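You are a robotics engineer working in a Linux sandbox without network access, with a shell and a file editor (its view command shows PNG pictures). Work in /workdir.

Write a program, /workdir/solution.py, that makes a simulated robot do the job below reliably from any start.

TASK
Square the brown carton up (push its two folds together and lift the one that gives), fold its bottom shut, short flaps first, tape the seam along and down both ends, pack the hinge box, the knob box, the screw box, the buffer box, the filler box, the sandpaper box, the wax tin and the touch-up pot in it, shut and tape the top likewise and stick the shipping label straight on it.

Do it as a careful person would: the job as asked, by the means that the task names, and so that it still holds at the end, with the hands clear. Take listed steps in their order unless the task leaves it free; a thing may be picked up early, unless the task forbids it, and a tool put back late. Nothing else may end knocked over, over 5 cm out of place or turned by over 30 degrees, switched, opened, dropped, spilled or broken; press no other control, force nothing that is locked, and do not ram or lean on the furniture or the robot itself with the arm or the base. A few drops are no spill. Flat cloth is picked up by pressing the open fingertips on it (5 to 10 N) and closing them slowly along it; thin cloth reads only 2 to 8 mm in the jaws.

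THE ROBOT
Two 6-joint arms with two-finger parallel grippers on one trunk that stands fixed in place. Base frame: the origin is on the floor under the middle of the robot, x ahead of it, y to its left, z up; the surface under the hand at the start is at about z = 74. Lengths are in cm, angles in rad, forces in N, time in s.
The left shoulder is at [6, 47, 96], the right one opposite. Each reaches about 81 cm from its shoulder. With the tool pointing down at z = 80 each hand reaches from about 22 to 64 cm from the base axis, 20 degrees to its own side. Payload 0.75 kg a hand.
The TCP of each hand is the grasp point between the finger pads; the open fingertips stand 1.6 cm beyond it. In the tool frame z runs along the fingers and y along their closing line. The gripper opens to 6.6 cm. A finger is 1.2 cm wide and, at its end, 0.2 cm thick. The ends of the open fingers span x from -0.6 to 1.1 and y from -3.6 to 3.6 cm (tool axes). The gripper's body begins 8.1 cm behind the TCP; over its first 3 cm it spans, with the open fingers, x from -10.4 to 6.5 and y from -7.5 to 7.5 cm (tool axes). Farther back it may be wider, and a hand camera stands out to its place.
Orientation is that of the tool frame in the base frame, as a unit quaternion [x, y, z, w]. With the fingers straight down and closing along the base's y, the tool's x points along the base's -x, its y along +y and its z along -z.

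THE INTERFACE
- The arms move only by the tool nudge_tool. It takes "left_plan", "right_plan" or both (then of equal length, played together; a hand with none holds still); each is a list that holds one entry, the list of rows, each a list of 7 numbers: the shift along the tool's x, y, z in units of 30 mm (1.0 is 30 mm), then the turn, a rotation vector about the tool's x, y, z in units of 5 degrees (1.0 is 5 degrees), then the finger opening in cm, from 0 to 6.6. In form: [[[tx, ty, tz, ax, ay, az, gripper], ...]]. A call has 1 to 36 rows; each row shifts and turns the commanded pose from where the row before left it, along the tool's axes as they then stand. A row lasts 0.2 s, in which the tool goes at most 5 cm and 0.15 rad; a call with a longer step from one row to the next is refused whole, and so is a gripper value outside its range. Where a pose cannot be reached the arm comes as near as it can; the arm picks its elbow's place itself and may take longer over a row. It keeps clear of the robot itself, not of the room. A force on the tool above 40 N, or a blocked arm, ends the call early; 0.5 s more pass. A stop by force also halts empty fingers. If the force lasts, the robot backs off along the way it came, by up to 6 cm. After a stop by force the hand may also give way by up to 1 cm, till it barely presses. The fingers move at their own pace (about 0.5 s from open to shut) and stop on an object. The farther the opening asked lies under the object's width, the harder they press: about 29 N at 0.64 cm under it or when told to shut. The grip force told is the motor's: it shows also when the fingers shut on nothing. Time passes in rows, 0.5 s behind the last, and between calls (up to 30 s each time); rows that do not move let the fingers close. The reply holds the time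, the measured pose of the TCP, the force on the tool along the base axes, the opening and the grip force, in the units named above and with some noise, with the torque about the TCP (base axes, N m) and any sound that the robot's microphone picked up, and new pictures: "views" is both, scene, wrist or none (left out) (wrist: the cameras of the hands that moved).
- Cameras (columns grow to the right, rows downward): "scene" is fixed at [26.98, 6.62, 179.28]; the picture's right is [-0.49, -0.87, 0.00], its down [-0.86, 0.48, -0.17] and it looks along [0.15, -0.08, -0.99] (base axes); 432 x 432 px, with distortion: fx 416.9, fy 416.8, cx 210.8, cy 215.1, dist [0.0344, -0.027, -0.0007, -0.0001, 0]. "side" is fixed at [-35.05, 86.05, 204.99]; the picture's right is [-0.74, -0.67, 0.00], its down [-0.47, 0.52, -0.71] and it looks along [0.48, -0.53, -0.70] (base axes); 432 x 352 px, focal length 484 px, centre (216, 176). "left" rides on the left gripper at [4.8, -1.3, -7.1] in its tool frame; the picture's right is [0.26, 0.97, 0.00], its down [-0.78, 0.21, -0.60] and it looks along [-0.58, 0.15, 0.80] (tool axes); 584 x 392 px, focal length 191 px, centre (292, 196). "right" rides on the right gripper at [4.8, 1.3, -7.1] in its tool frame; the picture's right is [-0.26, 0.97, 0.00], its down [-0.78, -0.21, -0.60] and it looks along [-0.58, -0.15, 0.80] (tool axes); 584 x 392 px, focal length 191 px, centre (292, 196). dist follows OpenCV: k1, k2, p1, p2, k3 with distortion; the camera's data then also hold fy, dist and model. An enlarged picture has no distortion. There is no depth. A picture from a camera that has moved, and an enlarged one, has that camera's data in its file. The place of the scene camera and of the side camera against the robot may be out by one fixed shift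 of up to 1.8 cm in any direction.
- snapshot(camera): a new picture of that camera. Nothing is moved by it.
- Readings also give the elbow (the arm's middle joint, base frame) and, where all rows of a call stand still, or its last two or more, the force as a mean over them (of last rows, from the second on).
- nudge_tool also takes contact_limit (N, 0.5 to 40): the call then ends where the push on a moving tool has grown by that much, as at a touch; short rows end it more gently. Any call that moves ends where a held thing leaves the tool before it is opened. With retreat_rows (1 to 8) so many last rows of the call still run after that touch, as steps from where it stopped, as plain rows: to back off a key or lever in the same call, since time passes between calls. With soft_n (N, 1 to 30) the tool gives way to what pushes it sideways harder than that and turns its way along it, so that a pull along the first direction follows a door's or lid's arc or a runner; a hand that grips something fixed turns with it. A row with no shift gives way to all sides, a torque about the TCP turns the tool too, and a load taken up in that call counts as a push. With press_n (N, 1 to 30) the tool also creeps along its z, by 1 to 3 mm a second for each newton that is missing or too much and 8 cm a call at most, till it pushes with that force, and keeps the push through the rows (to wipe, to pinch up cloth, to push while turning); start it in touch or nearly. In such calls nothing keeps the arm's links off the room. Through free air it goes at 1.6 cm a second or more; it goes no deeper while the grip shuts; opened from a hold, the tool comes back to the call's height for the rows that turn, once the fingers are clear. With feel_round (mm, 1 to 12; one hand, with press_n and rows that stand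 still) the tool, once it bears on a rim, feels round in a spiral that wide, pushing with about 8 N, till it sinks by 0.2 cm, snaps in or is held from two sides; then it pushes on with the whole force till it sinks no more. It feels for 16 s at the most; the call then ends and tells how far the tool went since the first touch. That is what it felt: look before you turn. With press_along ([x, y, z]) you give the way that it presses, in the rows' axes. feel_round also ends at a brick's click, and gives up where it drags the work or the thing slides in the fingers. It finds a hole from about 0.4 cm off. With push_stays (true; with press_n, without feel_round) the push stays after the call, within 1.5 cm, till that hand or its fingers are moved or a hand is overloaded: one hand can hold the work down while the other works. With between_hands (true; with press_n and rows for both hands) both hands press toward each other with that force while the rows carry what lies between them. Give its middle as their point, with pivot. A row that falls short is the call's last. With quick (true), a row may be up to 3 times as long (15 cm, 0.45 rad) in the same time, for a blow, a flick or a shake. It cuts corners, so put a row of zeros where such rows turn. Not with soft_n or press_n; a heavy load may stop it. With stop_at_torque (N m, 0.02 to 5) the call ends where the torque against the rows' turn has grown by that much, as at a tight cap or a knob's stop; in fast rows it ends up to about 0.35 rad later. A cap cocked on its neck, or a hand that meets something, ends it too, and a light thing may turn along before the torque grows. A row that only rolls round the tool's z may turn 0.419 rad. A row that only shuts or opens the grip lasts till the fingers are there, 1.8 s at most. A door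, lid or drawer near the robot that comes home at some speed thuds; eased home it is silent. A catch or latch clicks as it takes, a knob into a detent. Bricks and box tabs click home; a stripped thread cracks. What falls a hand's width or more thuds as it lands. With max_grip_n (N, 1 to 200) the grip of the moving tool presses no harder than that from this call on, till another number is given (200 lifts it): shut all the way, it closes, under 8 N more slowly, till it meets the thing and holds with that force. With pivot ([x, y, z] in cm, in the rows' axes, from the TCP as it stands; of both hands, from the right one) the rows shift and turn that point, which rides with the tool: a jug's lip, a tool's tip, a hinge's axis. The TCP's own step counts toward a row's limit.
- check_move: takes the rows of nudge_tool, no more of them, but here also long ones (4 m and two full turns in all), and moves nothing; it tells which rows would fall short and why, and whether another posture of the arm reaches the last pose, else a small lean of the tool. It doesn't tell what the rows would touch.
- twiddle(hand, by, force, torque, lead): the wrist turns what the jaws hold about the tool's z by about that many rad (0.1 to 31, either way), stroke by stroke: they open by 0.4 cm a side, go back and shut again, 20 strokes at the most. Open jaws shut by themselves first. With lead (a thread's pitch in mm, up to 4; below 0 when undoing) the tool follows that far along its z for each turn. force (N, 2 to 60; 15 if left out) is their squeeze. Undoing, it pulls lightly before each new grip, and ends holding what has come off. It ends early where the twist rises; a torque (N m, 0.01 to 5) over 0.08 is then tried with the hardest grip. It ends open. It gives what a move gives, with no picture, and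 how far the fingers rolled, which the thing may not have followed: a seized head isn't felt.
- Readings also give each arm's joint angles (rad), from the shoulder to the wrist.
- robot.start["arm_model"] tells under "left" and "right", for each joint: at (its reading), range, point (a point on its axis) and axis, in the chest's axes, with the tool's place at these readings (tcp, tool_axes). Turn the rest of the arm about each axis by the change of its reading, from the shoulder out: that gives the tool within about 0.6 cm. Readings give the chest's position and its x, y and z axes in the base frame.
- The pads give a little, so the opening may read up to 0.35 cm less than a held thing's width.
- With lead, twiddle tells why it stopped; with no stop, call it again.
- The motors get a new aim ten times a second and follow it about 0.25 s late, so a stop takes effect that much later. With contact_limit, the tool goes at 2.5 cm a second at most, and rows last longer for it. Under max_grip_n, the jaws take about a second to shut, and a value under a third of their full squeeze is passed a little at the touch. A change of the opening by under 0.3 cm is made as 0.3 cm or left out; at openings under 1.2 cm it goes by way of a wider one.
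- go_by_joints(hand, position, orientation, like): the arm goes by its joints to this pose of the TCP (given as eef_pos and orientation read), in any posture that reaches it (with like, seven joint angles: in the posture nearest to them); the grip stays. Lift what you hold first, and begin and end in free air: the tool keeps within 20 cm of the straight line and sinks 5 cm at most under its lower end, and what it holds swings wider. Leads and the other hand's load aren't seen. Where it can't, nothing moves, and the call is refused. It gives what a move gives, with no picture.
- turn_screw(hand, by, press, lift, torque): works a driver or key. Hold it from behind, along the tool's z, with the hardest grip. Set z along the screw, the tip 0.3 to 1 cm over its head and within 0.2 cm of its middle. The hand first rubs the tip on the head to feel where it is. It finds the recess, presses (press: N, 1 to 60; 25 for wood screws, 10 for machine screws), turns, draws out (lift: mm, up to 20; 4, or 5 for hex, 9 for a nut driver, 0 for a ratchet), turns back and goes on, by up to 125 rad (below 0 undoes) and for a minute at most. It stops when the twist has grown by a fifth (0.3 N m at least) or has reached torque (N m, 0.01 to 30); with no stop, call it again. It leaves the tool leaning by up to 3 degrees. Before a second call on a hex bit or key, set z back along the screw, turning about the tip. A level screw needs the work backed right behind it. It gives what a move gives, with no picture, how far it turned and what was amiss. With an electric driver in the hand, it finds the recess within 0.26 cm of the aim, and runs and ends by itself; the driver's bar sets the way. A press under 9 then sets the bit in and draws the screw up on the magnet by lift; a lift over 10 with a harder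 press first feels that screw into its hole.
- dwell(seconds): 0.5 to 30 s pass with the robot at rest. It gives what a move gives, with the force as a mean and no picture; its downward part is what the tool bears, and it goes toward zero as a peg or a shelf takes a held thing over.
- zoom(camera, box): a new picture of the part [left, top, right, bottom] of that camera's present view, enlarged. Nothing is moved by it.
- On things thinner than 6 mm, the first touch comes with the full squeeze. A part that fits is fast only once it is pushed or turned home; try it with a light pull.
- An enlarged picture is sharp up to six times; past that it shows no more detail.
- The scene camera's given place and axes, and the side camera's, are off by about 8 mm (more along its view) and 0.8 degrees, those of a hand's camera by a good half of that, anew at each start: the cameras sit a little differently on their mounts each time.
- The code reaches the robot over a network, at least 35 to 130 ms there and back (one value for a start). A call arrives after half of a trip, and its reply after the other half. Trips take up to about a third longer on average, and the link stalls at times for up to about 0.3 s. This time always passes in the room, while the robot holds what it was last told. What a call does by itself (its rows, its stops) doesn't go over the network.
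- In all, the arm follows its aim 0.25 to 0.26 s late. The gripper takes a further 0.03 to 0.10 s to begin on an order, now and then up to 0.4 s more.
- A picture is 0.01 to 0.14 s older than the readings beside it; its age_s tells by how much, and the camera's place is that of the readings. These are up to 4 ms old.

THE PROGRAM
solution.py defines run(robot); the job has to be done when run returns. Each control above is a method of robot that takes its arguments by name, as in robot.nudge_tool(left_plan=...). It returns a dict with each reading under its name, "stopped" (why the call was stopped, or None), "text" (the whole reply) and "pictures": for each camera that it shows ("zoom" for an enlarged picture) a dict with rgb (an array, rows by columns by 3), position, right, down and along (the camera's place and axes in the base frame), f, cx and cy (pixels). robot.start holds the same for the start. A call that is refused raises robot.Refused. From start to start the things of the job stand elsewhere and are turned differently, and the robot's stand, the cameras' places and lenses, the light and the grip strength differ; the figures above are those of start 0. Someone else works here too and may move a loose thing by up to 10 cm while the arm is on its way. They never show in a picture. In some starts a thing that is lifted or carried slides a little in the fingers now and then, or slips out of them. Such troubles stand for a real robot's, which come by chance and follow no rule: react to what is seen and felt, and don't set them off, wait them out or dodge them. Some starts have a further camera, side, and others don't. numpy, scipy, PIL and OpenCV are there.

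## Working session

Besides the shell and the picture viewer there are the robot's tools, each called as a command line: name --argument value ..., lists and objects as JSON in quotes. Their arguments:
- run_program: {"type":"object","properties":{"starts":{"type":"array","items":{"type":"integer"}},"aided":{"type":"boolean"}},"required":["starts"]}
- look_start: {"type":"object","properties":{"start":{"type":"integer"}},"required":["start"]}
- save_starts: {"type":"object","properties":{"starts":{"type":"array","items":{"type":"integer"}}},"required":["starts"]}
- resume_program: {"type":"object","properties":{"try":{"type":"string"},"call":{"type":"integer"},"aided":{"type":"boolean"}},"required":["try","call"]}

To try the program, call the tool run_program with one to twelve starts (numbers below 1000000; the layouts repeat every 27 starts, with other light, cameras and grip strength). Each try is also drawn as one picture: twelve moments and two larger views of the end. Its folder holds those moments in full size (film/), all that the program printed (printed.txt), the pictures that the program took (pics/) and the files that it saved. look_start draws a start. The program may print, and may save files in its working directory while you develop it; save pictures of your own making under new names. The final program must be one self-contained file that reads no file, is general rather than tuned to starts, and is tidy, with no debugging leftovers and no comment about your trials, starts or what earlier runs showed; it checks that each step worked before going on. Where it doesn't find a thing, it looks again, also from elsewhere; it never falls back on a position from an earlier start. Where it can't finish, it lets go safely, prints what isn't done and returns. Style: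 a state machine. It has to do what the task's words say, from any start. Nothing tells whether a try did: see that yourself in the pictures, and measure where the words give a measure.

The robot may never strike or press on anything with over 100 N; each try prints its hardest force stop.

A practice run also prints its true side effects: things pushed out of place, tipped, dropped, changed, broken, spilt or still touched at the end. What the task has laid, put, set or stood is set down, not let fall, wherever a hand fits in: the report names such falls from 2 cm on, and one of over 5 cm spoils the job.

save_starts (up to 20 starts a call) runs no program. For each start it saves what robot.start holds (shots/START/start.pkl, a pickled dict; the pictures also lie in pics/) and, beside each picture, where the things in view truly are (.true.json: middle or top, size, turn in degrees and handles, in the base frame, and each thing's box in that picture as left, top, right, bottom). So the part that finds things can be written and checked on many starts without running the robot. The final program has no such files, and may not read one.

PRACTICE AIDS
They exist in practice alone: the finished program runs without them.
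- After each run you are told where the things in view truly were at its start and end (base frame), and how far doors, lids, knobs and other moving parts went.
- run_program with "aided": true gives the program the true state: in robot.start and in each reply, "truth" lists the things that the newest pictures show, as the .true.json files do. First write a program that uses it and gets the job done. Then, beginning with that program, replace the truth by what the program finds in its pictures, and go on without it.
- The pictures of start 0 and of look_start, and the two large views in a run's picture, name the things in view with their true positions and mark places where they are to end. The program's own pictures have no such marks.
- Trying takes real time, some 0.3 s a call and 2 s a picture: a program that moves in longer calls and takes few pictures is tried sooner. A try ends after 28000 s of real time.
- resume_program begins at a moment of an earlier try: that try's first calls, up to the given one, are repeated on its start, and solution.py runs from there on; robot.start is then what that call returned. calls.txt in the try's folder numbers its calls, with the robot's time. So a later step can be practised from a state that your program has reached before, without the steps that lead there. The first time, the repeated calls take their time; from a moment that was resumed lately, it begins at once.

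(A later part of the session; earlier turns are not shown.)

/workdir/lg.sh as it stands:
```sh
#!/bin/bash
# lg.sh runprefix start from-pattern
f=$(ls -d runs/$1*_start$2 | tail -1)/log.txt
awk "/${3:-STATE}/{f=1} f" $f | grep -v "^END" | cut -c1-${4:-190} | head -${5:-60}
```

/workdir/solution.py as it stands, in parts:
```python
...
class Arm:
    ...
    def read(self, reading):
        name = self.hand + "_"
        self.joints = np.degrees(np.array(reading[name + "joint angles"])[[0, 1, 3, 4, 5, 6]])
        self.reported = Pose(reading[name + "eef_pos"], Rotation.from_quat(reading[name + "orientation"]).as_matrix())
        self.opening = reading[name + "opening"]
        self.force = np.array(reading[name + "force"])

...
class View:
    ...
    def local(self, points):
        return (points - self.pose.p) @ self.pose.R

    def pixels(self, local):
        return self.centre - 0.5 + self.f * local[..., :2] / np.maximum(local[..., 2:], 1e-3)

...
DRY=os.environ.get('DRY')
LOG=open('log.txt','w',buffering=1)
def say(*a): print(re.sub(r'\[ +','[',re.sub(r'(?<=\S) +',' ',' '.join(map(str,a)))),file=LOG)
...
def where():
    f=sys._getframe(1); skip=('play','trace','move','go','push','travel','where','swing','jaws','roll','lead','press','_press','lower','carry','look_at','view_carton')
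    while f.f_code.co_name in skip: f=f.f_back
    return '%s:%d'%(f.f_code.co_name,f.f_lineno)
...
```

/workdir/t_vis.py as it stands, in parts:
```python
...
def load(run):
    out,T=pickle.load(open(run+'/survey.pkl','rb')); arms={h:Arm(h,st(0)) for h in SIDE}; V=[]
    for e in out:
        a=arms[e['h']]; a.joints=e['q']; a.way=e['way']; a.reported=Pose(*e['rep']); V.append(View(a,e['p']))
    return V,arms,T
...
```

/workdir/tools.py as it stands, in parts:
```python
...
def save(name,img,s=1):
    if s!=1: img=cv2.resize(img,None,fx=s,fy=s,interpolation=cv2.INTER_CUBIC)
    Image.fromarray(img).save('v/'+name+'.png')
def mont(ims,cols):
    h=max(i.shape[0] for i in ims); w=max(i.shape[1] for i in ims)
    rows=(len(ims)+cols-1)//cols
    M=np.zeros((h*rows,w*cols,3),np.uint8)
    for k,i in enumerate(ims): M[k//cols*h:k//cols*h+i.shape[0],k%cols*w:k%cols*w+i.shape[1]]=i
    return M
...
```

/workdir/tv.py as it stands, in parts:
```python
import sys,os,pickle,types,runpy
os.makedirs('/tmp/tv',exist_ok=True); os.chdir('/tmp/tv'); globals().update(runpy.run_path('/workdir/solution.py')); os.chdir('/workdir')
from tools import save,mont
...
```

```bash
cd /workdir; g(){ f=runs/089_start$1/log.txt; n=$(grep -n "^TROUBLE $2" $f | sed -n ${5:-1}p | cut -d: -f1); sed -n "$((n-$3)),$((n+$4))p" $f | grep -v -E "NOTE|PLAN (pick_o|plan_pack)" | sed 's/; the commanded pose.*//' | cut -c1-170; echo; }; g 27 pack 12 3; g 33 pack 6 22; g 38 clear 5 14; g 38 pack 7 9; g 49 clear 14 10
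```

```text
718 1252 pick:1839 l [31.8 15.4 80.8] e[0.4 -0. 0.2] F[-1 -1 3] g6.6
719 1253 settle:386 l [31.5 15.6 80.3] e[0.1 0.1 -0.3] F[-2 2 1] g6.6
720 1254 settle:386 l [31.3 15.6 80.4] e[-0.1 0.1 -0.2] F[-3 3 -1] g6.6
721 1255 settle:386 l [31.2 15.4 80.5] e[-0.2 -0.1 -0.1] F[-3 3 -1] g6.6
  SEE sandpaper box True m1.00 moved 0.0 err [-0.3 -0.2] -0
723 1257 pick:1848 l [31.7 15.3 75. ] e[0.3 -0.2 0.4] F[2 -1 4] g6.6
724 1258 settle:386 l [31.7 15.4 74.8] e[0.2 -0.1 0.2] F[0 0 2] g6.6
725 1259 pick:1850 l [31.6 15.5 74.7] e[0.1 0. 0. ] F[0 -1 6] g4.9
726 1260 pick:1856 l [31.7 15.6 80.6] e[0.2 0.1 0. ] F[0 0 -4] g5.0
  ROUTE left room 0.2 at 0/21 carton 0.4s
727 1262 stow:2223 l [31.8 15.2 81.6] e[0. 0. 0.] F[0 0 0] g0.0 stopped in row 1 (left hand): the held thing left the tool
TROUBLE pack 727 stopped in row 1 (left hand): the held thing left the tool
END recover 729 t 1262 ['packing', 'shutting the top', 'taping the top', 'labelling']

  SEE knob box True m0.77 moved 0.3 err [-0.7 -0.1] 0
652 1160 pick:1848 l [32.6 34.6 76. ] e[0.2 -0.2 0.2] F[2 -2 2] g6.6
653 1161 settle:386 l [32.4 34.9 75.7] e[0.1 0. -0.1] F[-1 0 2] g6.6
654 1162 pick:1850 l [32.4 34.9 75.7] e[0. 0.1 -0.1] F[0 0 3] g4.9
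655 1164 pick:1856 l [32.7 34.8 82.1] e[0. 0. 0.] F[0 1 0] g0.0 stopped in row 4 (left hand): the held thing left the tool
TROUBLE pack 655 stopped in row 4 (left hand): the held thing left the tool
STATE recover 656 t 1164
657 1166 unhand:2327 l [32.7 34.8 82.1] e[0. 0. 0.] F[0 0 0] g3.0 r [28.3 -33.2 110.1] e[0.3 -0.2 0.1] F[0 0 0] g6.6
658 1170 park:1555 l [28.1 32.9 110.3] e[0.1 -0.1 0.3] F[0 0 -5] g6.6
659 1171 locate:1615 l [31. 30.8 100. ] e[0.2 -0.2 0.3] F[1 0 3] g6.6
661 1172 park:1555 l [27.9 32.7 110.2] e[-0.1 -0.3 0.2] F[-1 0 -4] g6.6
  SEE knob box True m0.91 moved 0.4 err [-0.7 0.1] 0
STATE assess 661 t 1172
662 1175 measure_carton:1639 l [28.9 3.5 110.3] e[0.2 -0.3 -0.2] F[-3 8 -5] g6.6
664 1178 measure_carton:1639 l [16.2 5. 102.7] e[0. -0.2 -0.1] F[-2 -7 2] g6.6
666 1179 measure_carton:1639 r [33.6 -15.5 111.2] e[0.1 -0.4 0.4] F[-4 -4 -4] g6.6
668 1182 measure_carton:1639 r [33.6 -25.8 103.4] e[-0. -0.1 -0.4] F[6 1 1] g6.6
  CARTON assess upright 4 m0.81 [34.9 -2.1 5. ] err [-0.2 0.1 -0. ] yaw 1 tilt 90 wall [87.8]/90 flaps [-0.0, 33.1, 0.1, 0.3] / [0. 32. 2. -2.] 0.5s
STATE pack 669 t 1182
670 1186 park:1555 r [28.1 -33.3 110. ] e[0.1 -0.3 -0. ] F[0 0 -4] g6.6
671 1191 pick:1839 l [32.5 34.4 81.9] e[0.1 -0.2 0.1] F[2 0 2] g6.6
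  SEE knob box True m0.75 moved 0.3 err [-0.8 -0.2] 0
673 1194 pick:1848 l [32.4 34.1 75.9] e[0.2 -0.1 0.1] F[2 0 3] g6.6

  SEE hinge box True m0.98 moved 0.4 err [-0.6 0.3] 1
12 37 pick:1848 l [26.1 24.9 75.4] e[0.2 0.1 0.1] F[1 -2 3] g6.6
13 39 pick:1850 l [26.1 25. 75.3] e[0.1 0.1 -0. ] F[1 -2 8] g4.8
14 41 pick:1856 l [26.2 24.8 81.5] e[0. 0. 0.] F[1 -1 1] g0.0 stopped in row 4 (left hand): the held thing left the tool
TROUBLE clear 14 stopped in row 4 (left hand): the held thing left the tool
STATE recover 15 t 41
16 43 unhand:2327 l [26.2 24.9 81.5] e[0. 0.1 -0. ] F[-1 2 -1] g3.0 r [27.9 -33.5 109.6] e[-0.1 -0.5 -0.4] F[-1 0 0] g6.6
17 47 park:1555 l [28. 32.8 109.9] e[0. -0.2 -0.1] F[0 0 -4] g6.6
18 49 locate:1615 l [28.3 26.3 99.5] e[-0.1 -0. -0.1] F[1 0 3] g6.6
20 50 park:1555 l [28. 32.9 109.8] e[0. -0.1 -0.2] F[-1 -1 -3] g6.6
  SEE hinge box True m0.99 moved 0.2 err [-0.7 0.4] 1
21 53 locate:1615 r [43.6 -11.9 95.8] e[-0.1 0.4 -0.2] F[-6 -5 -2] g6.6
23 56 park:1555 r [28.3 -33. 109.4] e[0.3 0. -0.6] F[5 4 3] g6.6
  SEE flat carton True m0.91 moved 0.8 err [-0.3 -0.7] 1
STATE clear 23 t 56
  PLAN plan_squaring 2.73 slide [-6. -0.] shift 12 x 0 stop (27, 40, 0) lead (20, 0) 2.5s
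  PLAN plan_setting_aside hinge box 7.29 ('left', 0, 0, 0) [26. 25.] -> [54. 40.5] 0.3s
24 63 pick:1839 l [26. 25. 81.2] e[-0.1 0. -0.1] F[2 0 3] g6.6

448 818 pick:1839 l [33.4 36.4 81.8] e[-0. 0.1 0. ] F[2 0 4] g6.6
  SEE knob box True m0.87 moved 0.2 err [-1. 0.1] -0
450 820 pick:1848 l [33.2 36.1 75.7] e[-0.2 -0.1 -0.1] F[2 0 4] g6.6
451 822 pick:1850 l [33.2 36. 75.6] e[-0.1 -0.1 -0.1] F[1 0 1] g0.0
TROUBLE pack 451 the fingers missed the knob box [2215, 1852]
STATE recover 452 t 822
453 824 unhand:2327 l [33.1 36.1 75.6] e[-0.2 -0.1 -0.2] F[1 0 2] g3.0 r [28.2 -33.1 110.1] e[0.2 -0.1 0.1] F[-1 0 0] g6.6
454 826 draw_back:1570 l [32.8 35.8 82.5] e[-0. -0.2 -0.1] F[-1 0 -5] g3.0
455 828 park:1555 l [28. 33.2 109.9] e[-0. 0.2 -0.1] F[0 0 -4] g6.6
STATE assess 455 t 828
456 830 measure_carton:1639 l [28.4 2.7 107.3] e[-0.1 0.1 0.1] F[-4 7 -4] g6.6
458 833 measure_carton:1639 l [33.5 15.9 103.6] e[-0. 0.1 -0.2] F[6 -3 2] g6.6
460 834 measure_carton:1639 r [32.8 -16.2 110.5] e[0.3 -0.3 -0.1] F[-5 -4 -6] g6.6
462 837 measure_carton:1639 r [32.6 -26.8 102.8] e[-0. 0. 0.] F[7 1 1] g6.6

16 41 put_down:1871 l [33.3 29.6 81.5] e[0.1 -0.2 -0.2] F[4 -4 -3] g4.2
17 42 settle:386 l [33.3 30. 81.8] e[0.1 0.1 0.1] F[5 -4 -3] g4.2
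18 43 put_down:1873 l [33.3 30.1 78.9] e[0.1 0.2 0.1] F[2 -1 2] g4.2
19 44 put_down:1873 l [33.2 30.2 76. ] e[0. 0.3 0.2] F[2 0 3] g4.2
20 46 let_go:1868 l [33.2 30.2 75.9] e[-0. 0.3 0.1] F[0 0 2] g6.6
21 47 put_down:1877 l [33.6 29.9 82. ] e[0.4 0.1 0.3] F[-1 0 -3] g6.6
  SEE touch-up pot True m0.92 moved 0.5 err [0.7 0. ] -0
  PLAN plan_setting_aside hinge box 6.60 ('left', 6, 0, 0) [31. 19.] -> [64.5 43.5] 0.6s
23 52 pick:1839 l [30.7 19.5 81.4] e[0.2 -0.1 0.1] F[-4 4 0] g6.6
  SEE hinge box True m0.99 moved 0.1 err [0.8 -0.1] 0
25 54 pick:1848 l [30.8 19.5 75.9] e[0.1 -0.1 0.6] F[-3 0 13] g6.5
26 55 settle:386 l [30.5 19.7 74.9] e[-0.2 0.1 -0.5] F[-1 -1 5] g6.6
27 57 pick:1850 l [30.5 19.8 74.7] e[-0.1 0.2 -0.6] F[0 1 1] g0.0
TROUBLE clear 27 the fingers missed the hinge box [1783, 1801]
STATE recover 28 t 57
29 58 unhand:2327 l [30.6 19.9 74.7] e[-0.1 0.3 -0.6] F[0 0 1] g3.0 r [27.8 -33.5 109.7] e[-0.2 -0.4 -0.3] F[2 1 1] g6.6
30 60 draw_back:1570 l [30.9 19.4 81.5] e[0.2 -0.2 -0.3] F[0 1 -4] g3.0
31 65 park:1555 l [27.9 32.9 110. ] e[-0.1 -0.1 0. ] F[0 -2 -4] g6.6
32 67 locate:1615 r [40.9 -20.8 95.8] e[-0.1 0. 0.1] F[-6 -2 -2] g6.6
  SEARCH hinge box True [30.76 19.2 ] -> [38.12 16.94] [0.6 0. ] 0
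34 70 park:1555 r [27.9 -33.3 109.9] e[-0.1 -0.2 -0.1] F[3 1 2] g6.6
  SEE flat carton True m0.93 moved 0.2 err [0.8 0. ] 0
STATE clear 34 t 70
  PLAN plan_squaring 4.22 slide [0. 0.] shift 6 x 0 stop (27, 40, 0) lead (27, 0) 2.4s
```

```bash
cd /workdir; cat runs/089_start27/printed.txt | cut -c1-400 | head -20; grep -l "kit sponge" shots/*/pics/*.true.json | head -5; python - <<'E'
import pickle,sys
sys.argv=['x']
exec(open('solution.py').read().replace("LOG=open('log.txt','w',buffering=1)","LOG=open('/dev/null','w')"))
f=open('runs/089_start27/views.pkl','rb'); last=None
while 1:
    try: tag,n,v,more,T=pickle.load(f)
    except EOFError: break
    t=T.get('kit sponge')
    if t and (t['n'],)!=last: print(n,t['n'],t['centre'],t.get('tilt')); last=(t['n'],)
E
```

```text
(no output)
```

View /workdir/runs/089_start27/film.png

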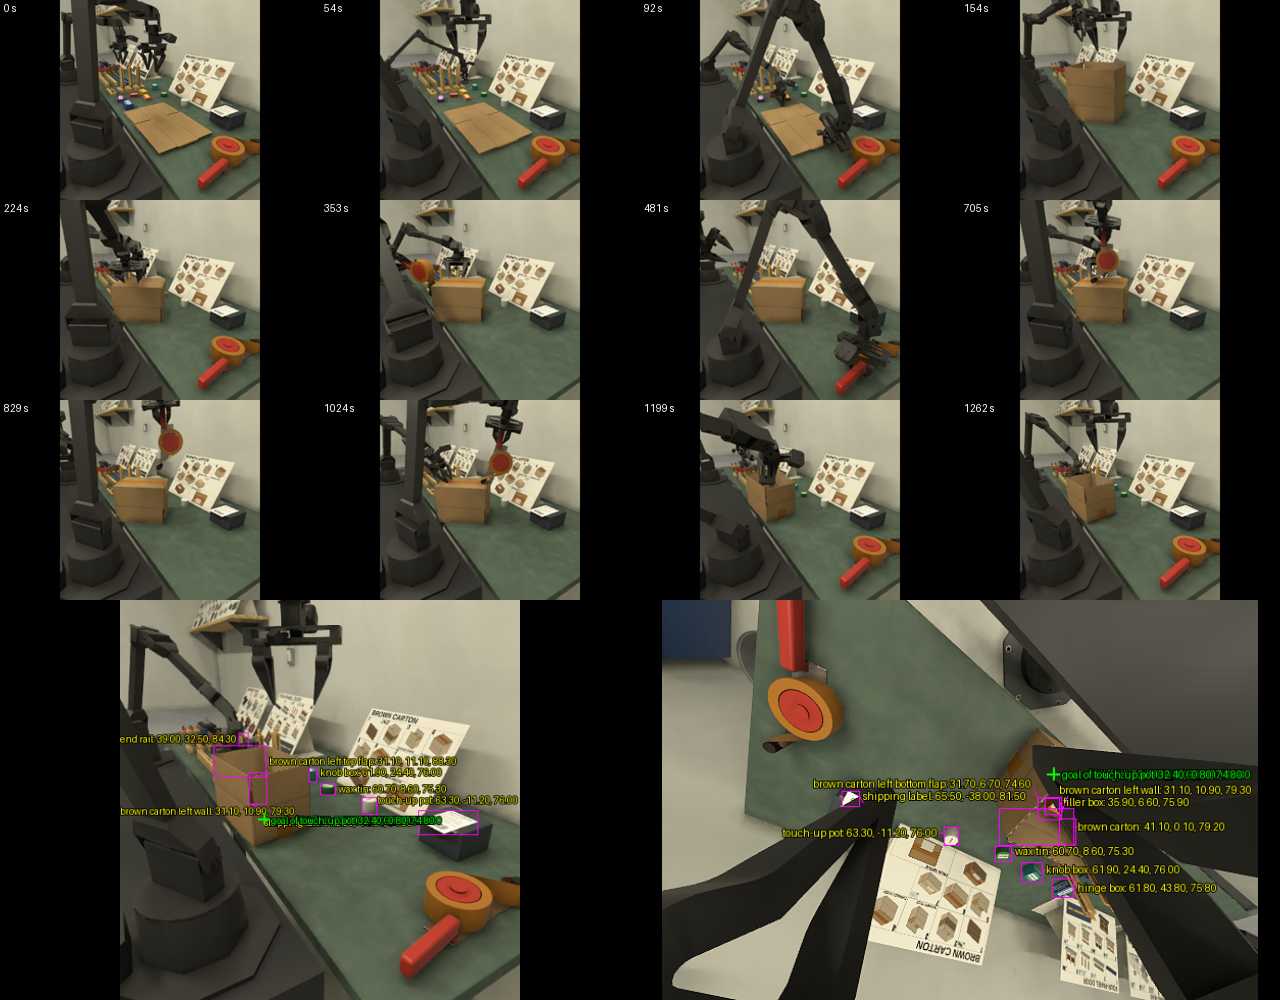

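```bash
cd /workdir; grep -h STOWED runs/089_start{30,38,49,43,33}/log.txt | sed 's/array(//g' | cut -c1-120; ./lg.sh 089 43 "^45[0-9] " 190 70 | grep -v -E "PLAN|NOTE" | sed 's/; the commanded pose.*//' | sed -n '6,20p;40,60p'
```

```text
  STOWED filler box [3.97 -9.34 0.6 ] true ([4. , -8. , 2.8]), np.float64(1.0), 13)
  STOWED buffer box [-3.48 -8.84 0.6 ] true ([-2.9, -8.5, 2.3]), np.float64(-4.0), 6)
  STOWED wax tin [-3.36 9.64 0.6 ] true ([-2.8, 9.2, 2.3]), np.float64(77.0), 5)
  STOWED hinge box [3.79 -0.01 0.6 ] true ([4.1, 0.1, 2.1]), np.float64(0.0), 0)
  STOWED knob box [-3.36 2.45 0.6 ] true ([-3. , 2.4, 2.8]), np.float64(84.0), 8)
  STOWED touch-up pot [-3.4 -2.4 0.6] true ([-2.9, -2.5, 2.7]), np.float64(-75.0), 11)
  STOWED sandpaper box [3.4 8.14 0.6 ] true ([3.5, 8.2, 2. ]), np.float64(4.0), 0)
  STOWED screw box [3.44 0.5 4.2 ] true ([3.7, 0.5, 5.3]), np.float64(1.0), 0)
  STOWED filler box [3.84 7.47 0.6 ] true ([3.9, 7.6, 1.9]), np.float64(-0.0), 1)
  STOWED sandpaper box [3.73 -7.49 0.6 ] true ([3.7, -7.9, 2.3]), np.float64(0.0), 3)
  STOWED buffer box [-3.81 8.74 0.6 ] true ([-3.3, 8.3, 1.9]), np.float64(2.0), 0)
  STOWED wax tin [-3.92 -9.21 0.6 ] true ([-3.1, -9.2, 2.1]), np.float64(-14.0), 0)
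  STOWED hinge box [4.04 -0.13 0.6 ] true ([4.1, -0.4, 2.1]), np.float64(-0.0), 0)
  STOWED knob box [-3.74 2.23 0.6 ] true ([-3.4, 2. , 2.7]), np.float64(0.0), 6)
  STOWED touch-up pot [-3.9 -2.87 0.6 ] true ([-3.2, -3.1, 2.6]), np.float64(-60.0), 8)
  STOWED screw box [3.73 0.03 4.2 ] true ([3.8, -0.3, 5.3]), np.float64(1.0), 0)
  STOWED filler box [3.5 7.6 0.6] true ([2.8, 7.8, 2.2]), np.float64(-0.0), 4)
  STOWED sandpaper box [3.83 -7.37 0.6 ] true ([2.7, -7.3, 2.4]), np.float64(1.0), 4)
  STOWED buffer box [-3.25 -8.9 0.6 ] true ([-4. , -8.6, 1.9]), np.float64(-1.0), 1)
  STOWED hinge box [3.71 0.09 0.6 ] true ([2.8, 0.3, 2.1]), np.float64(3.0), 0)
  STOWED knob box [-3.51 2.69 0.6 ] true ([-4.3, 2.7, 2.7]), np.float64(-5.0), 6)
  STOWED touch-up pot [-3.48 -2.3 0.6 ] true ([-4.3, -2.3, 2.7]), np.float64(-15.0), 5)
  STOWED wax tin [-3.5 8.6 0.6] true ([-4.1, 9.4, 2.1]), np.float64(8.0), 0)
  STOWED screw box [3.3 0.08 4.2 ] true ([2.8, 0.1, 5.3]), np.float64(-0.0), 0)
  STOWED sandpaper box [4.1 -7.35 0.6 ] true ([3.5, -7.4, 2.8]), np.float64(-2.0), 10)
  STOWED buffer box [-3.3 -9.38 0.6 ] true ([-3.4, -9.2, 2.1]), np.float64(-1.0), 5)
  STOWED wax tin [-3.5 8.6 0.6] true ([-4. , 14.4, 2. ]), np.float64(-82.0), 0)
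  STOWED hinge box [3.72 -1.94 0.6 ] true ([3.3, -1.8, 2.5]), np.float64(0.0), 0)
  STOWED knob box [-3.37 0.61 0.6 ] true ([-3.7, 0.6, 3.8]), np.float64(-11.0), 35)
  STOWED touch-up pot [-3.19 -5.45 0.6 ] true ([-3.3, -4.9, 2.9]), np.float64(-78.0), 88)
  STOWED filler box [5.52 7.62 0.6 ] true ([4.1, 8. , 3.9]), np.float64(-1.0), 0)
  STOWED screw box [4.13 -1.64 4.2 ] true ([3.6, -1.6, 5.7]), np.float64(0.0), 0)
  STOWED sandpaper box [3.77 8.54 0.6 ] true ([3.8, 8.2, 2.2]), np.float64(6.0), 3)
  STOWED buffer box [-3.84 -9.06 0.6 ] true ([-3.6, -8.9, 2.4]), np.float64(2.0), 7)
  STOWED wax tin [-3.5 8.6 0.6] true ([-4. , 12. , 2.1]), np.float64(55.0), 1)
  STOWED hinge box [3.65 0.4 0.6 ] true ([3.5, 0.1, 2.5]), np.float64(-1.0), 5)
  STOWED knob box [-2.61 -8.21 0.6 ] true ([-2.5, -6.8, 3.2]), np.float64(-79.0), 90)
  STOWED touch-up pot [-3.7 2.67 0.6 ] true ([-0.7, 1.6, 2.6]), np.float64(1.0), 89)
STATE pack 454 t 815
456 826 pick:1839 l [59.9 10. 81.3] e[-0.1 -0. 0.1] F[-13 6 0] g5.6
  SEE filler box True m0.99 moved 0.2 err [0.4 -0. ] 0
458 828 pick:1848 l [60.1 10.1 75.1] e[-0. 0.1 -0.1] F[-4 3 3] g5.6
459 829 pick:1850 l [60.3 10.1 75.2] e[0.1 0.1 -0. ] F[-5 2 6] g3.5
460 831 pick:1856 l [60.2 10.2 81.5] e[0.1 0.2 0.3] F[-2 1 -5] g3.4
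461 838 stow:2223 l [34.9 -2.2 96.1] e[0.2 0.1 -0.5] F[-1 2 1] g3.4
462 841 stow:2224 l [36.7 3.5 83.5] e[-0. 0. -0.2] F[-3 4 2] g3.4
463 842 stow:2226 l [36.9 3.6 78.9] e[0.2 0.2 -0.2] F[0 -3 4] g3.4
464 844 stow:2226 l [37.5 3.5 78.4] e[0. 0. 0.] F[2 -6 6] g3.3 stopped in row 6 (left hand): the force on the tool changed by as much as was asked
465 846 let_go:1868 l [37.5 3.5 78.3] e[-0. -0. -0.1] F[3 -8 -1] g4.6
466 849 stow:2230 l [35. -2.5 97. ] e[0.3 -0.1 0.4] F[-1 0 -4] g4.6
  STOWED filler box [5.52 7.62 0.6 ] true (array([4.1, 8. , 3.9]), np.float64(-1.0), 0)
STATE pack 467 t 849
468 854 pick:1839 l [63.4 18. 81.7] e[0.9 -0.5 0.6] F[-14 7 0] g6.2
489 884 measure_carton:1639 r [34.2 -15.6 110.6] e[0.1 0. 0. ] F[-5 -4 -5] g6.6
491 886 measure_carton:1639 r [33.8 -26.5 102.6] e[-0.1 0. -0.1] F[6 0 1] g6.6
  CARTON pack upright 4 m0.80 [33.6 0. 7.2] err [0.1 -0.5 -0. ] yaw 0 tilt 90 wall [87.8]/90 flaps [-1.5, 40.8, 0.6, 0.2] / [2. 41. 1. -2.] 0.2s
STATE fold_short 492 t 886
493 891 fold_short:2026 l [28.9 18.1 98.9] e[0. 0.2 -0.3] F[-5 4 -3] g6.6
494 894 fold_short:2026 r [38.4 -17.8 99.4] e[-0.1 0.1 0.2] F[-6 -5 -2] g6.6
495 895 fold_short:2027 l [29.4 17.5 90.2] e[0.4 0.1 -0. ] F[1 0 3] g6.6 r [38.2 -17.1 90.3] e[-0.1 0.2 0.1] F[0 1 2] g6.6
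496 901 fold_short:2028 l [30.8 9.3 84.6] e[0. 0. 0.] F[-3 4 0] g6.6 r [37.5 -9.5 83. ] e[0. 0. 0.] F[-3 -2 1] g6.6 stopped in row 26 (left hand): the force on the tool passed its limit at 5
TROUBLE fold_short 496 stopped in row 26 (left hand): the force on the tool passed its limit at 50 N (the readings are from after the stop)
STATE recover 497 t 901
498 903 unhand:2327 l [30.8 9.3 84.7] e[-0. 0. 0.1] F[-2 4 0] g6.6 r [37.5 -9.4 82.9] e[-0. 0. -0.] F[0 2 2] g6.6
499 905 draw_back:1570 l [31.2 9.5 91.4] e[-0.2 -0.1 -0.2] F[0 1 -4] g6.6
500 906 draw_back:1570 l [31.7 9.8 98.1] e[-0.1 0. -0.2] F[-1 1 -4] g6.6
501 908 draw_back:1570 r [36.6 -11.4 88.4] e[0.6 -0.1 -0.1] F[5 6 -3] g6.6
502 910 draw_back:1570 r [36.3 -11.5 95.4] e[0.6 0. 0.1] F[0 -1 -4] g6.6
503 916 park:1555 l [28.1 32.9 109.7] e[0.1 -0.1 -0.3] F[5 -5 3] g6.6
504 918 park:1555 r [28.5 -33.3 110.1] e[0.5 -0.3 0.1] F[5 3 4] g6.6
STATE assess 504 t 918
505 920 measure_carton:1639 l [29.7 6.9 106.3] e[0.4 -0.2 -0.8] F[-4 6 -3] g6.6
507 923 measure_carton:1639 l [15.7 10.1 103.4] e[0.1 0. -0.3] F[-1 -7 1] g6.6
509 925 measure_carton:1639 r [32.7 -10.7 110.4] e[0.3 0.1 -0.2] F[-4 -7 -5] g6.6
```

```bash
cd /workdir; for s in 43 33 30; do f=runs/089_start$s/log.txt; n=$(grep -n "STOWED wax" $f | cut -d: -f1); sed -n "$((n-16)),$((n))p" $f | grep -v -E "NOTE|PLAN pick_o|settle|SEE" | sed 's/; the commanded pose.*//' | cut -c1-150; grep "CARTON turn_over" $f | cut -c1-130; echo; done
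```

```text
  PLAN plan_packing wax tin 2.57 ('left', 12, 30, 0) (1, 19, -14) at [-3.5 8.6 0.6] best pick 2.00 0.8s
393 697 pick:1839 l [61.8 30.4 80.7] e[-0.1 0.2 0. ] F[2 -1 3] g6.6
395 699 pick:1848 l [61.9 30.4 74.6] e[-0. 0.1 -0.1] F[2 0 2] g6.6
396 700 pick:1850 l [61.9 30.4 74.6] e[0. 0.2 -0.1] F[-2 0 5] g4.8
397 702 pick:1856 l [62. 30.3 81.1] e[0. 0. 0.4] F[-1 1 -4] g4.8
398 708 stow:2223 l [34. -2.6 96. ] e[0.3 0. -0.5] F[-7 10 -3] g4.8
399 710 stow:2224 l [30.5 3.1 84.1] e[0.4 0.3 -0.3] F[1 -3 1] g4.8
403 714 stow:2226 l [30.6 1.8 82.5] e[0.4 -0.9 2.6] F[2 -4 23] g4.8
404 716 stow:2226 l [30.5 1.8 78.3] e[0.3 -0.9 1.4] F[2 -6 17] g4.8
405 719 let_go:1868 l [30.4 1.7 78.6] e[0.3 -1. 1.8] F[-4 6 1] g6.2
406 722 stow:2230 l [33.9 -2.6 96.9] e[0.2 -0. 0.4] F[0 -1 -4] g6.2
  STOWED wax tin [-3.5 8.6 0.6] true (array([-4. , 14.4, 2. ]), np.float64(-82.0), 0)
  CARTON turn_over upright 4 m0.88 [34.2 -4.8 5.8] err [0.1 -0.4 -0. ] yaw -0 tilt 90 wall [87.7]/90 flaps [0.5, -0.0, 0.6, 0.8] /

  PLAN plan_packing wax tin 3.10 ('left', 6, 0, 0) (1, 15, -8) at [-3.5 8.6 0.6] best pick 2.00 0.7s
616 1100 pick:1839 l [55.5 29.1 80.6] e[0. 0.5 -0.1] F[3 -1 2] g6.6
619 1102 pick:1848 l [55.2 28.6 74.4] e[-0.2 0. -0.2] F[-2 1 3] g6.6
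621 1105 pick:1850 l [55.4 28.5 74.4] e[-0.1 -0.2 -0.3] F[-4 2 1] g4.8
622 1107 pick:1856 l [55.8 28.2 81.4] e[0.3 -0.4 0.7] F[-2 1 -4] g4.8
623 1110 stow:2223 l [35.2 -2.6 96.4] e[0.1 0.1 -0. ] F[-6 8 -2] g4.8
624 1112 stow:2224 l [31.4 3.2 83.7] e[-0. 0.3 -0.3] F[2 -2 2] g4.8
626 1115 stow:2226 l [31.4 1.8 82.1] e[0. -1. 2.7] F[1 -6 25] g4.8
627 1116 stow:2226 l [31.1 1.8 77.9] e[-0.2 -1. 1.4] F[2 -6 16] g4.8
628 1118 let_go:1868 l [31.1 1.9 77.8] e[-0.3 -0.9 1.4] F[1 -7 19] g6.0
629 1121 stow:2230 l [34.9 -2.8 97.4] e[-0.2 0. 0.9] F[-2 2 -4] g6.2
  STOWED wax tin [-3.5 8.6 0.6] true (array([-4. , 12. , 2.1]), np.float64(55.0), 1)
  CARTON turn_over upright 4 m0.89 [35.5 -4.9 5.8] err [0. 0.2 -0.2] yaw 2 tilt 91 wall [87.7]/90 flaps [0.0, -0.0, 0.3, 0.3] / [-

  PLAN plan_packing wax tin 4.44 ('right', 42, 45, 0) (-1, 23, 0) at [-3.5 8.6 0.6] best pick 1.55 0.2s
361 704 park:1555 l [28. 32.9 109.9] e[-0. -0.1 -0.1] F[5 -2 3] g6.6
362 708 pick:1839 r [62.6 -6.7 81. ] e[0.2 -0. 0. ] F[-8 -4 2] g6.6
364 710 pick:1848 r [62.4 -6.8 75.2] e[0.4 -0. 0.2] F[-8 -3 3] g6.6
366 713 pick:1850 r [61.9 -6.8 75. ] e[-0.1 0. 0. ] F[10 5 0] g4.8
367 714 pick:1856 r [61.9 -6.8 80.8] e[-0.1 -0. -0.1] F[4 3 -5] g4.8
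368 718 stow:2223 r [32.3 -1.4 97. ] e[0.4 0. 0.1] F[1 0 3] g4.8
369 721 stow:2224 r [29. 4.4 84.7] e[0.5 0. 0.4] F[-5 -6 2] g4.8
372 724 stow:2226 r [28.4 4.3 80. ] e[-0. -0.1 0.2] F[-1 -2 2] g4.8
373 726 stow:2226 r [28.7 4.6 77.1] e[0.2 0.2 0.3] F[-4 -5 3] g4.8
374 728 let_go:1868 r [28.8 4.7 77.1] e[0.3 0.3 0.4] F[-4 -4 2] g6.2
375 731 stow:2230 r [32.3 -1.4 97.3] e[0.3 -0. 0.4] F[-1 2 -3] g6.2
  STOWED wax tin [-3.36 9.64 0.6 ] true (array([-2.8, 9.2, 2.3]), np.float64(77.0), 5)
  CARTON turn_over upright 4 m0.89 [32.9 -5. 7.6] err [-0.4 -0.6 -0.1] yaw 1 tilt 90 wall [87.7]/90 flaps [-0.0, -0.0, 0.3, 0.8] /
```

```bash
cd /workdir; cat > t_rect.py <<'E'
import pickle,sys
args=sys.argv[1:]
exec(open('solution.py').read().replace("LOG=open('log.txt','w',buffering=1)","LOG=open('/dev/null','w')"))
from tools import save,mont
ims=[]
for s in args[1:]:
    f=open('runs/%s_start%s/views.pkl'%(args[0],s),'rb'); ns=[int(l.split()[2]) for l in open('runs/%s_start%s/log.txt'%(args[0],s)) if l.startswith('STATE check_seam')]
    while 1:
        try: tag,n,vs,more,T=pickle.load(f)
        except EOFError: break
        if tag!='carton' or not any(0<n-k<12 for k in ns): continue
        c=more[2]; top=c.top
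        for v in vs: v.rgb=cv2.imdecode(v.rgb,1)
        x,u=np.meshgrid(np.arange(-6,6,.125),np.arange(-12.15,12.15+8,.125))
        P=np.where((u<12.15)[...,None],np.stack([x,u,0*x+.4],-1),np.stack([x,0*x+12.3,12.15-u+.4],-1))
        def cut(v):
            px=v.pixels(v.local(top@P)).astype(np.float32); return cv2.remap(v.rgb,px[...,0],px[...,1],cv2.INTER_LINEAR)
        a,b=cut(vs[0]),cut(vs[1]); im=np.where((u<12.15)[...,None],a,b).copy()
        for k in range(0,8): r=int((24.3+.4+k)*8); im[r,:6+6*(k%5==0)]=255
        cv2.putText(im,'%s@%d'%(s,n),(2,12),0,.4,(255,255,255),1); ims.append(im)
save('a',mont(ims,12))
E
python t_rect.py 089 27 30 33 38 43 49 51
```

```text
(no output)
```

View /workdir/v/a.png

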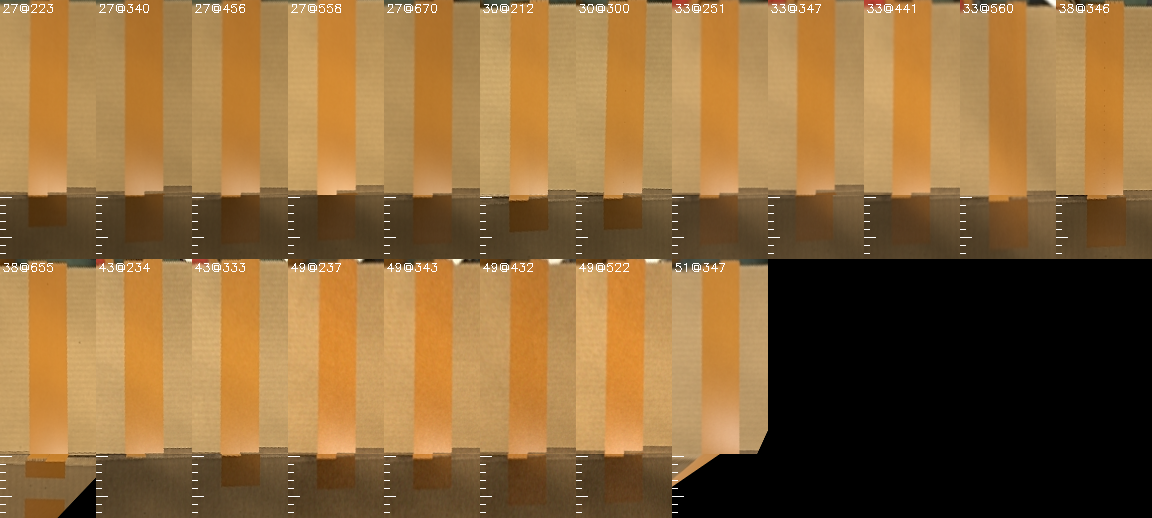

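```bash
cd /workdir; wc -l src/*.py; cat x.py; cat mk.sh; cat ed.py
```

```text
   393 src/a_base.py
   144 src/b_shapes.py
   428 src/c_vision.py
   539 src/d_plan.py
   229 src/dev.py
   870 src/e_job.py
    38 src/kin.py
    31 src/x0.py
  2672 total
TRUE_ROLLER=True
SABOTAGE={28:7,39:.5}
#!/bin/bash
cat src/[a-e]_*.py src/dev.py "$@" > solution.py; python3 -m py_compile solution.py
def sub(path,*pairs):
    s=open('/workdir/src/'+path).read()
    for a,b in zip(pairs[::2],pairs[1::2]):
        if isinstance(a,tuple):
            assert s.count(a[0])==1,(a[0],s.count(a[0])); i=s.index(a[0]); j=s.index(a[1],i+1) if a[1] else len(s); s=s[:i]+b+s[j:]
        else:
            assert s.count(a)==1,(a,s.count(a)); s=s.replace(a,b)
    open('/workdir/src/'+path,'w').write(s)
```

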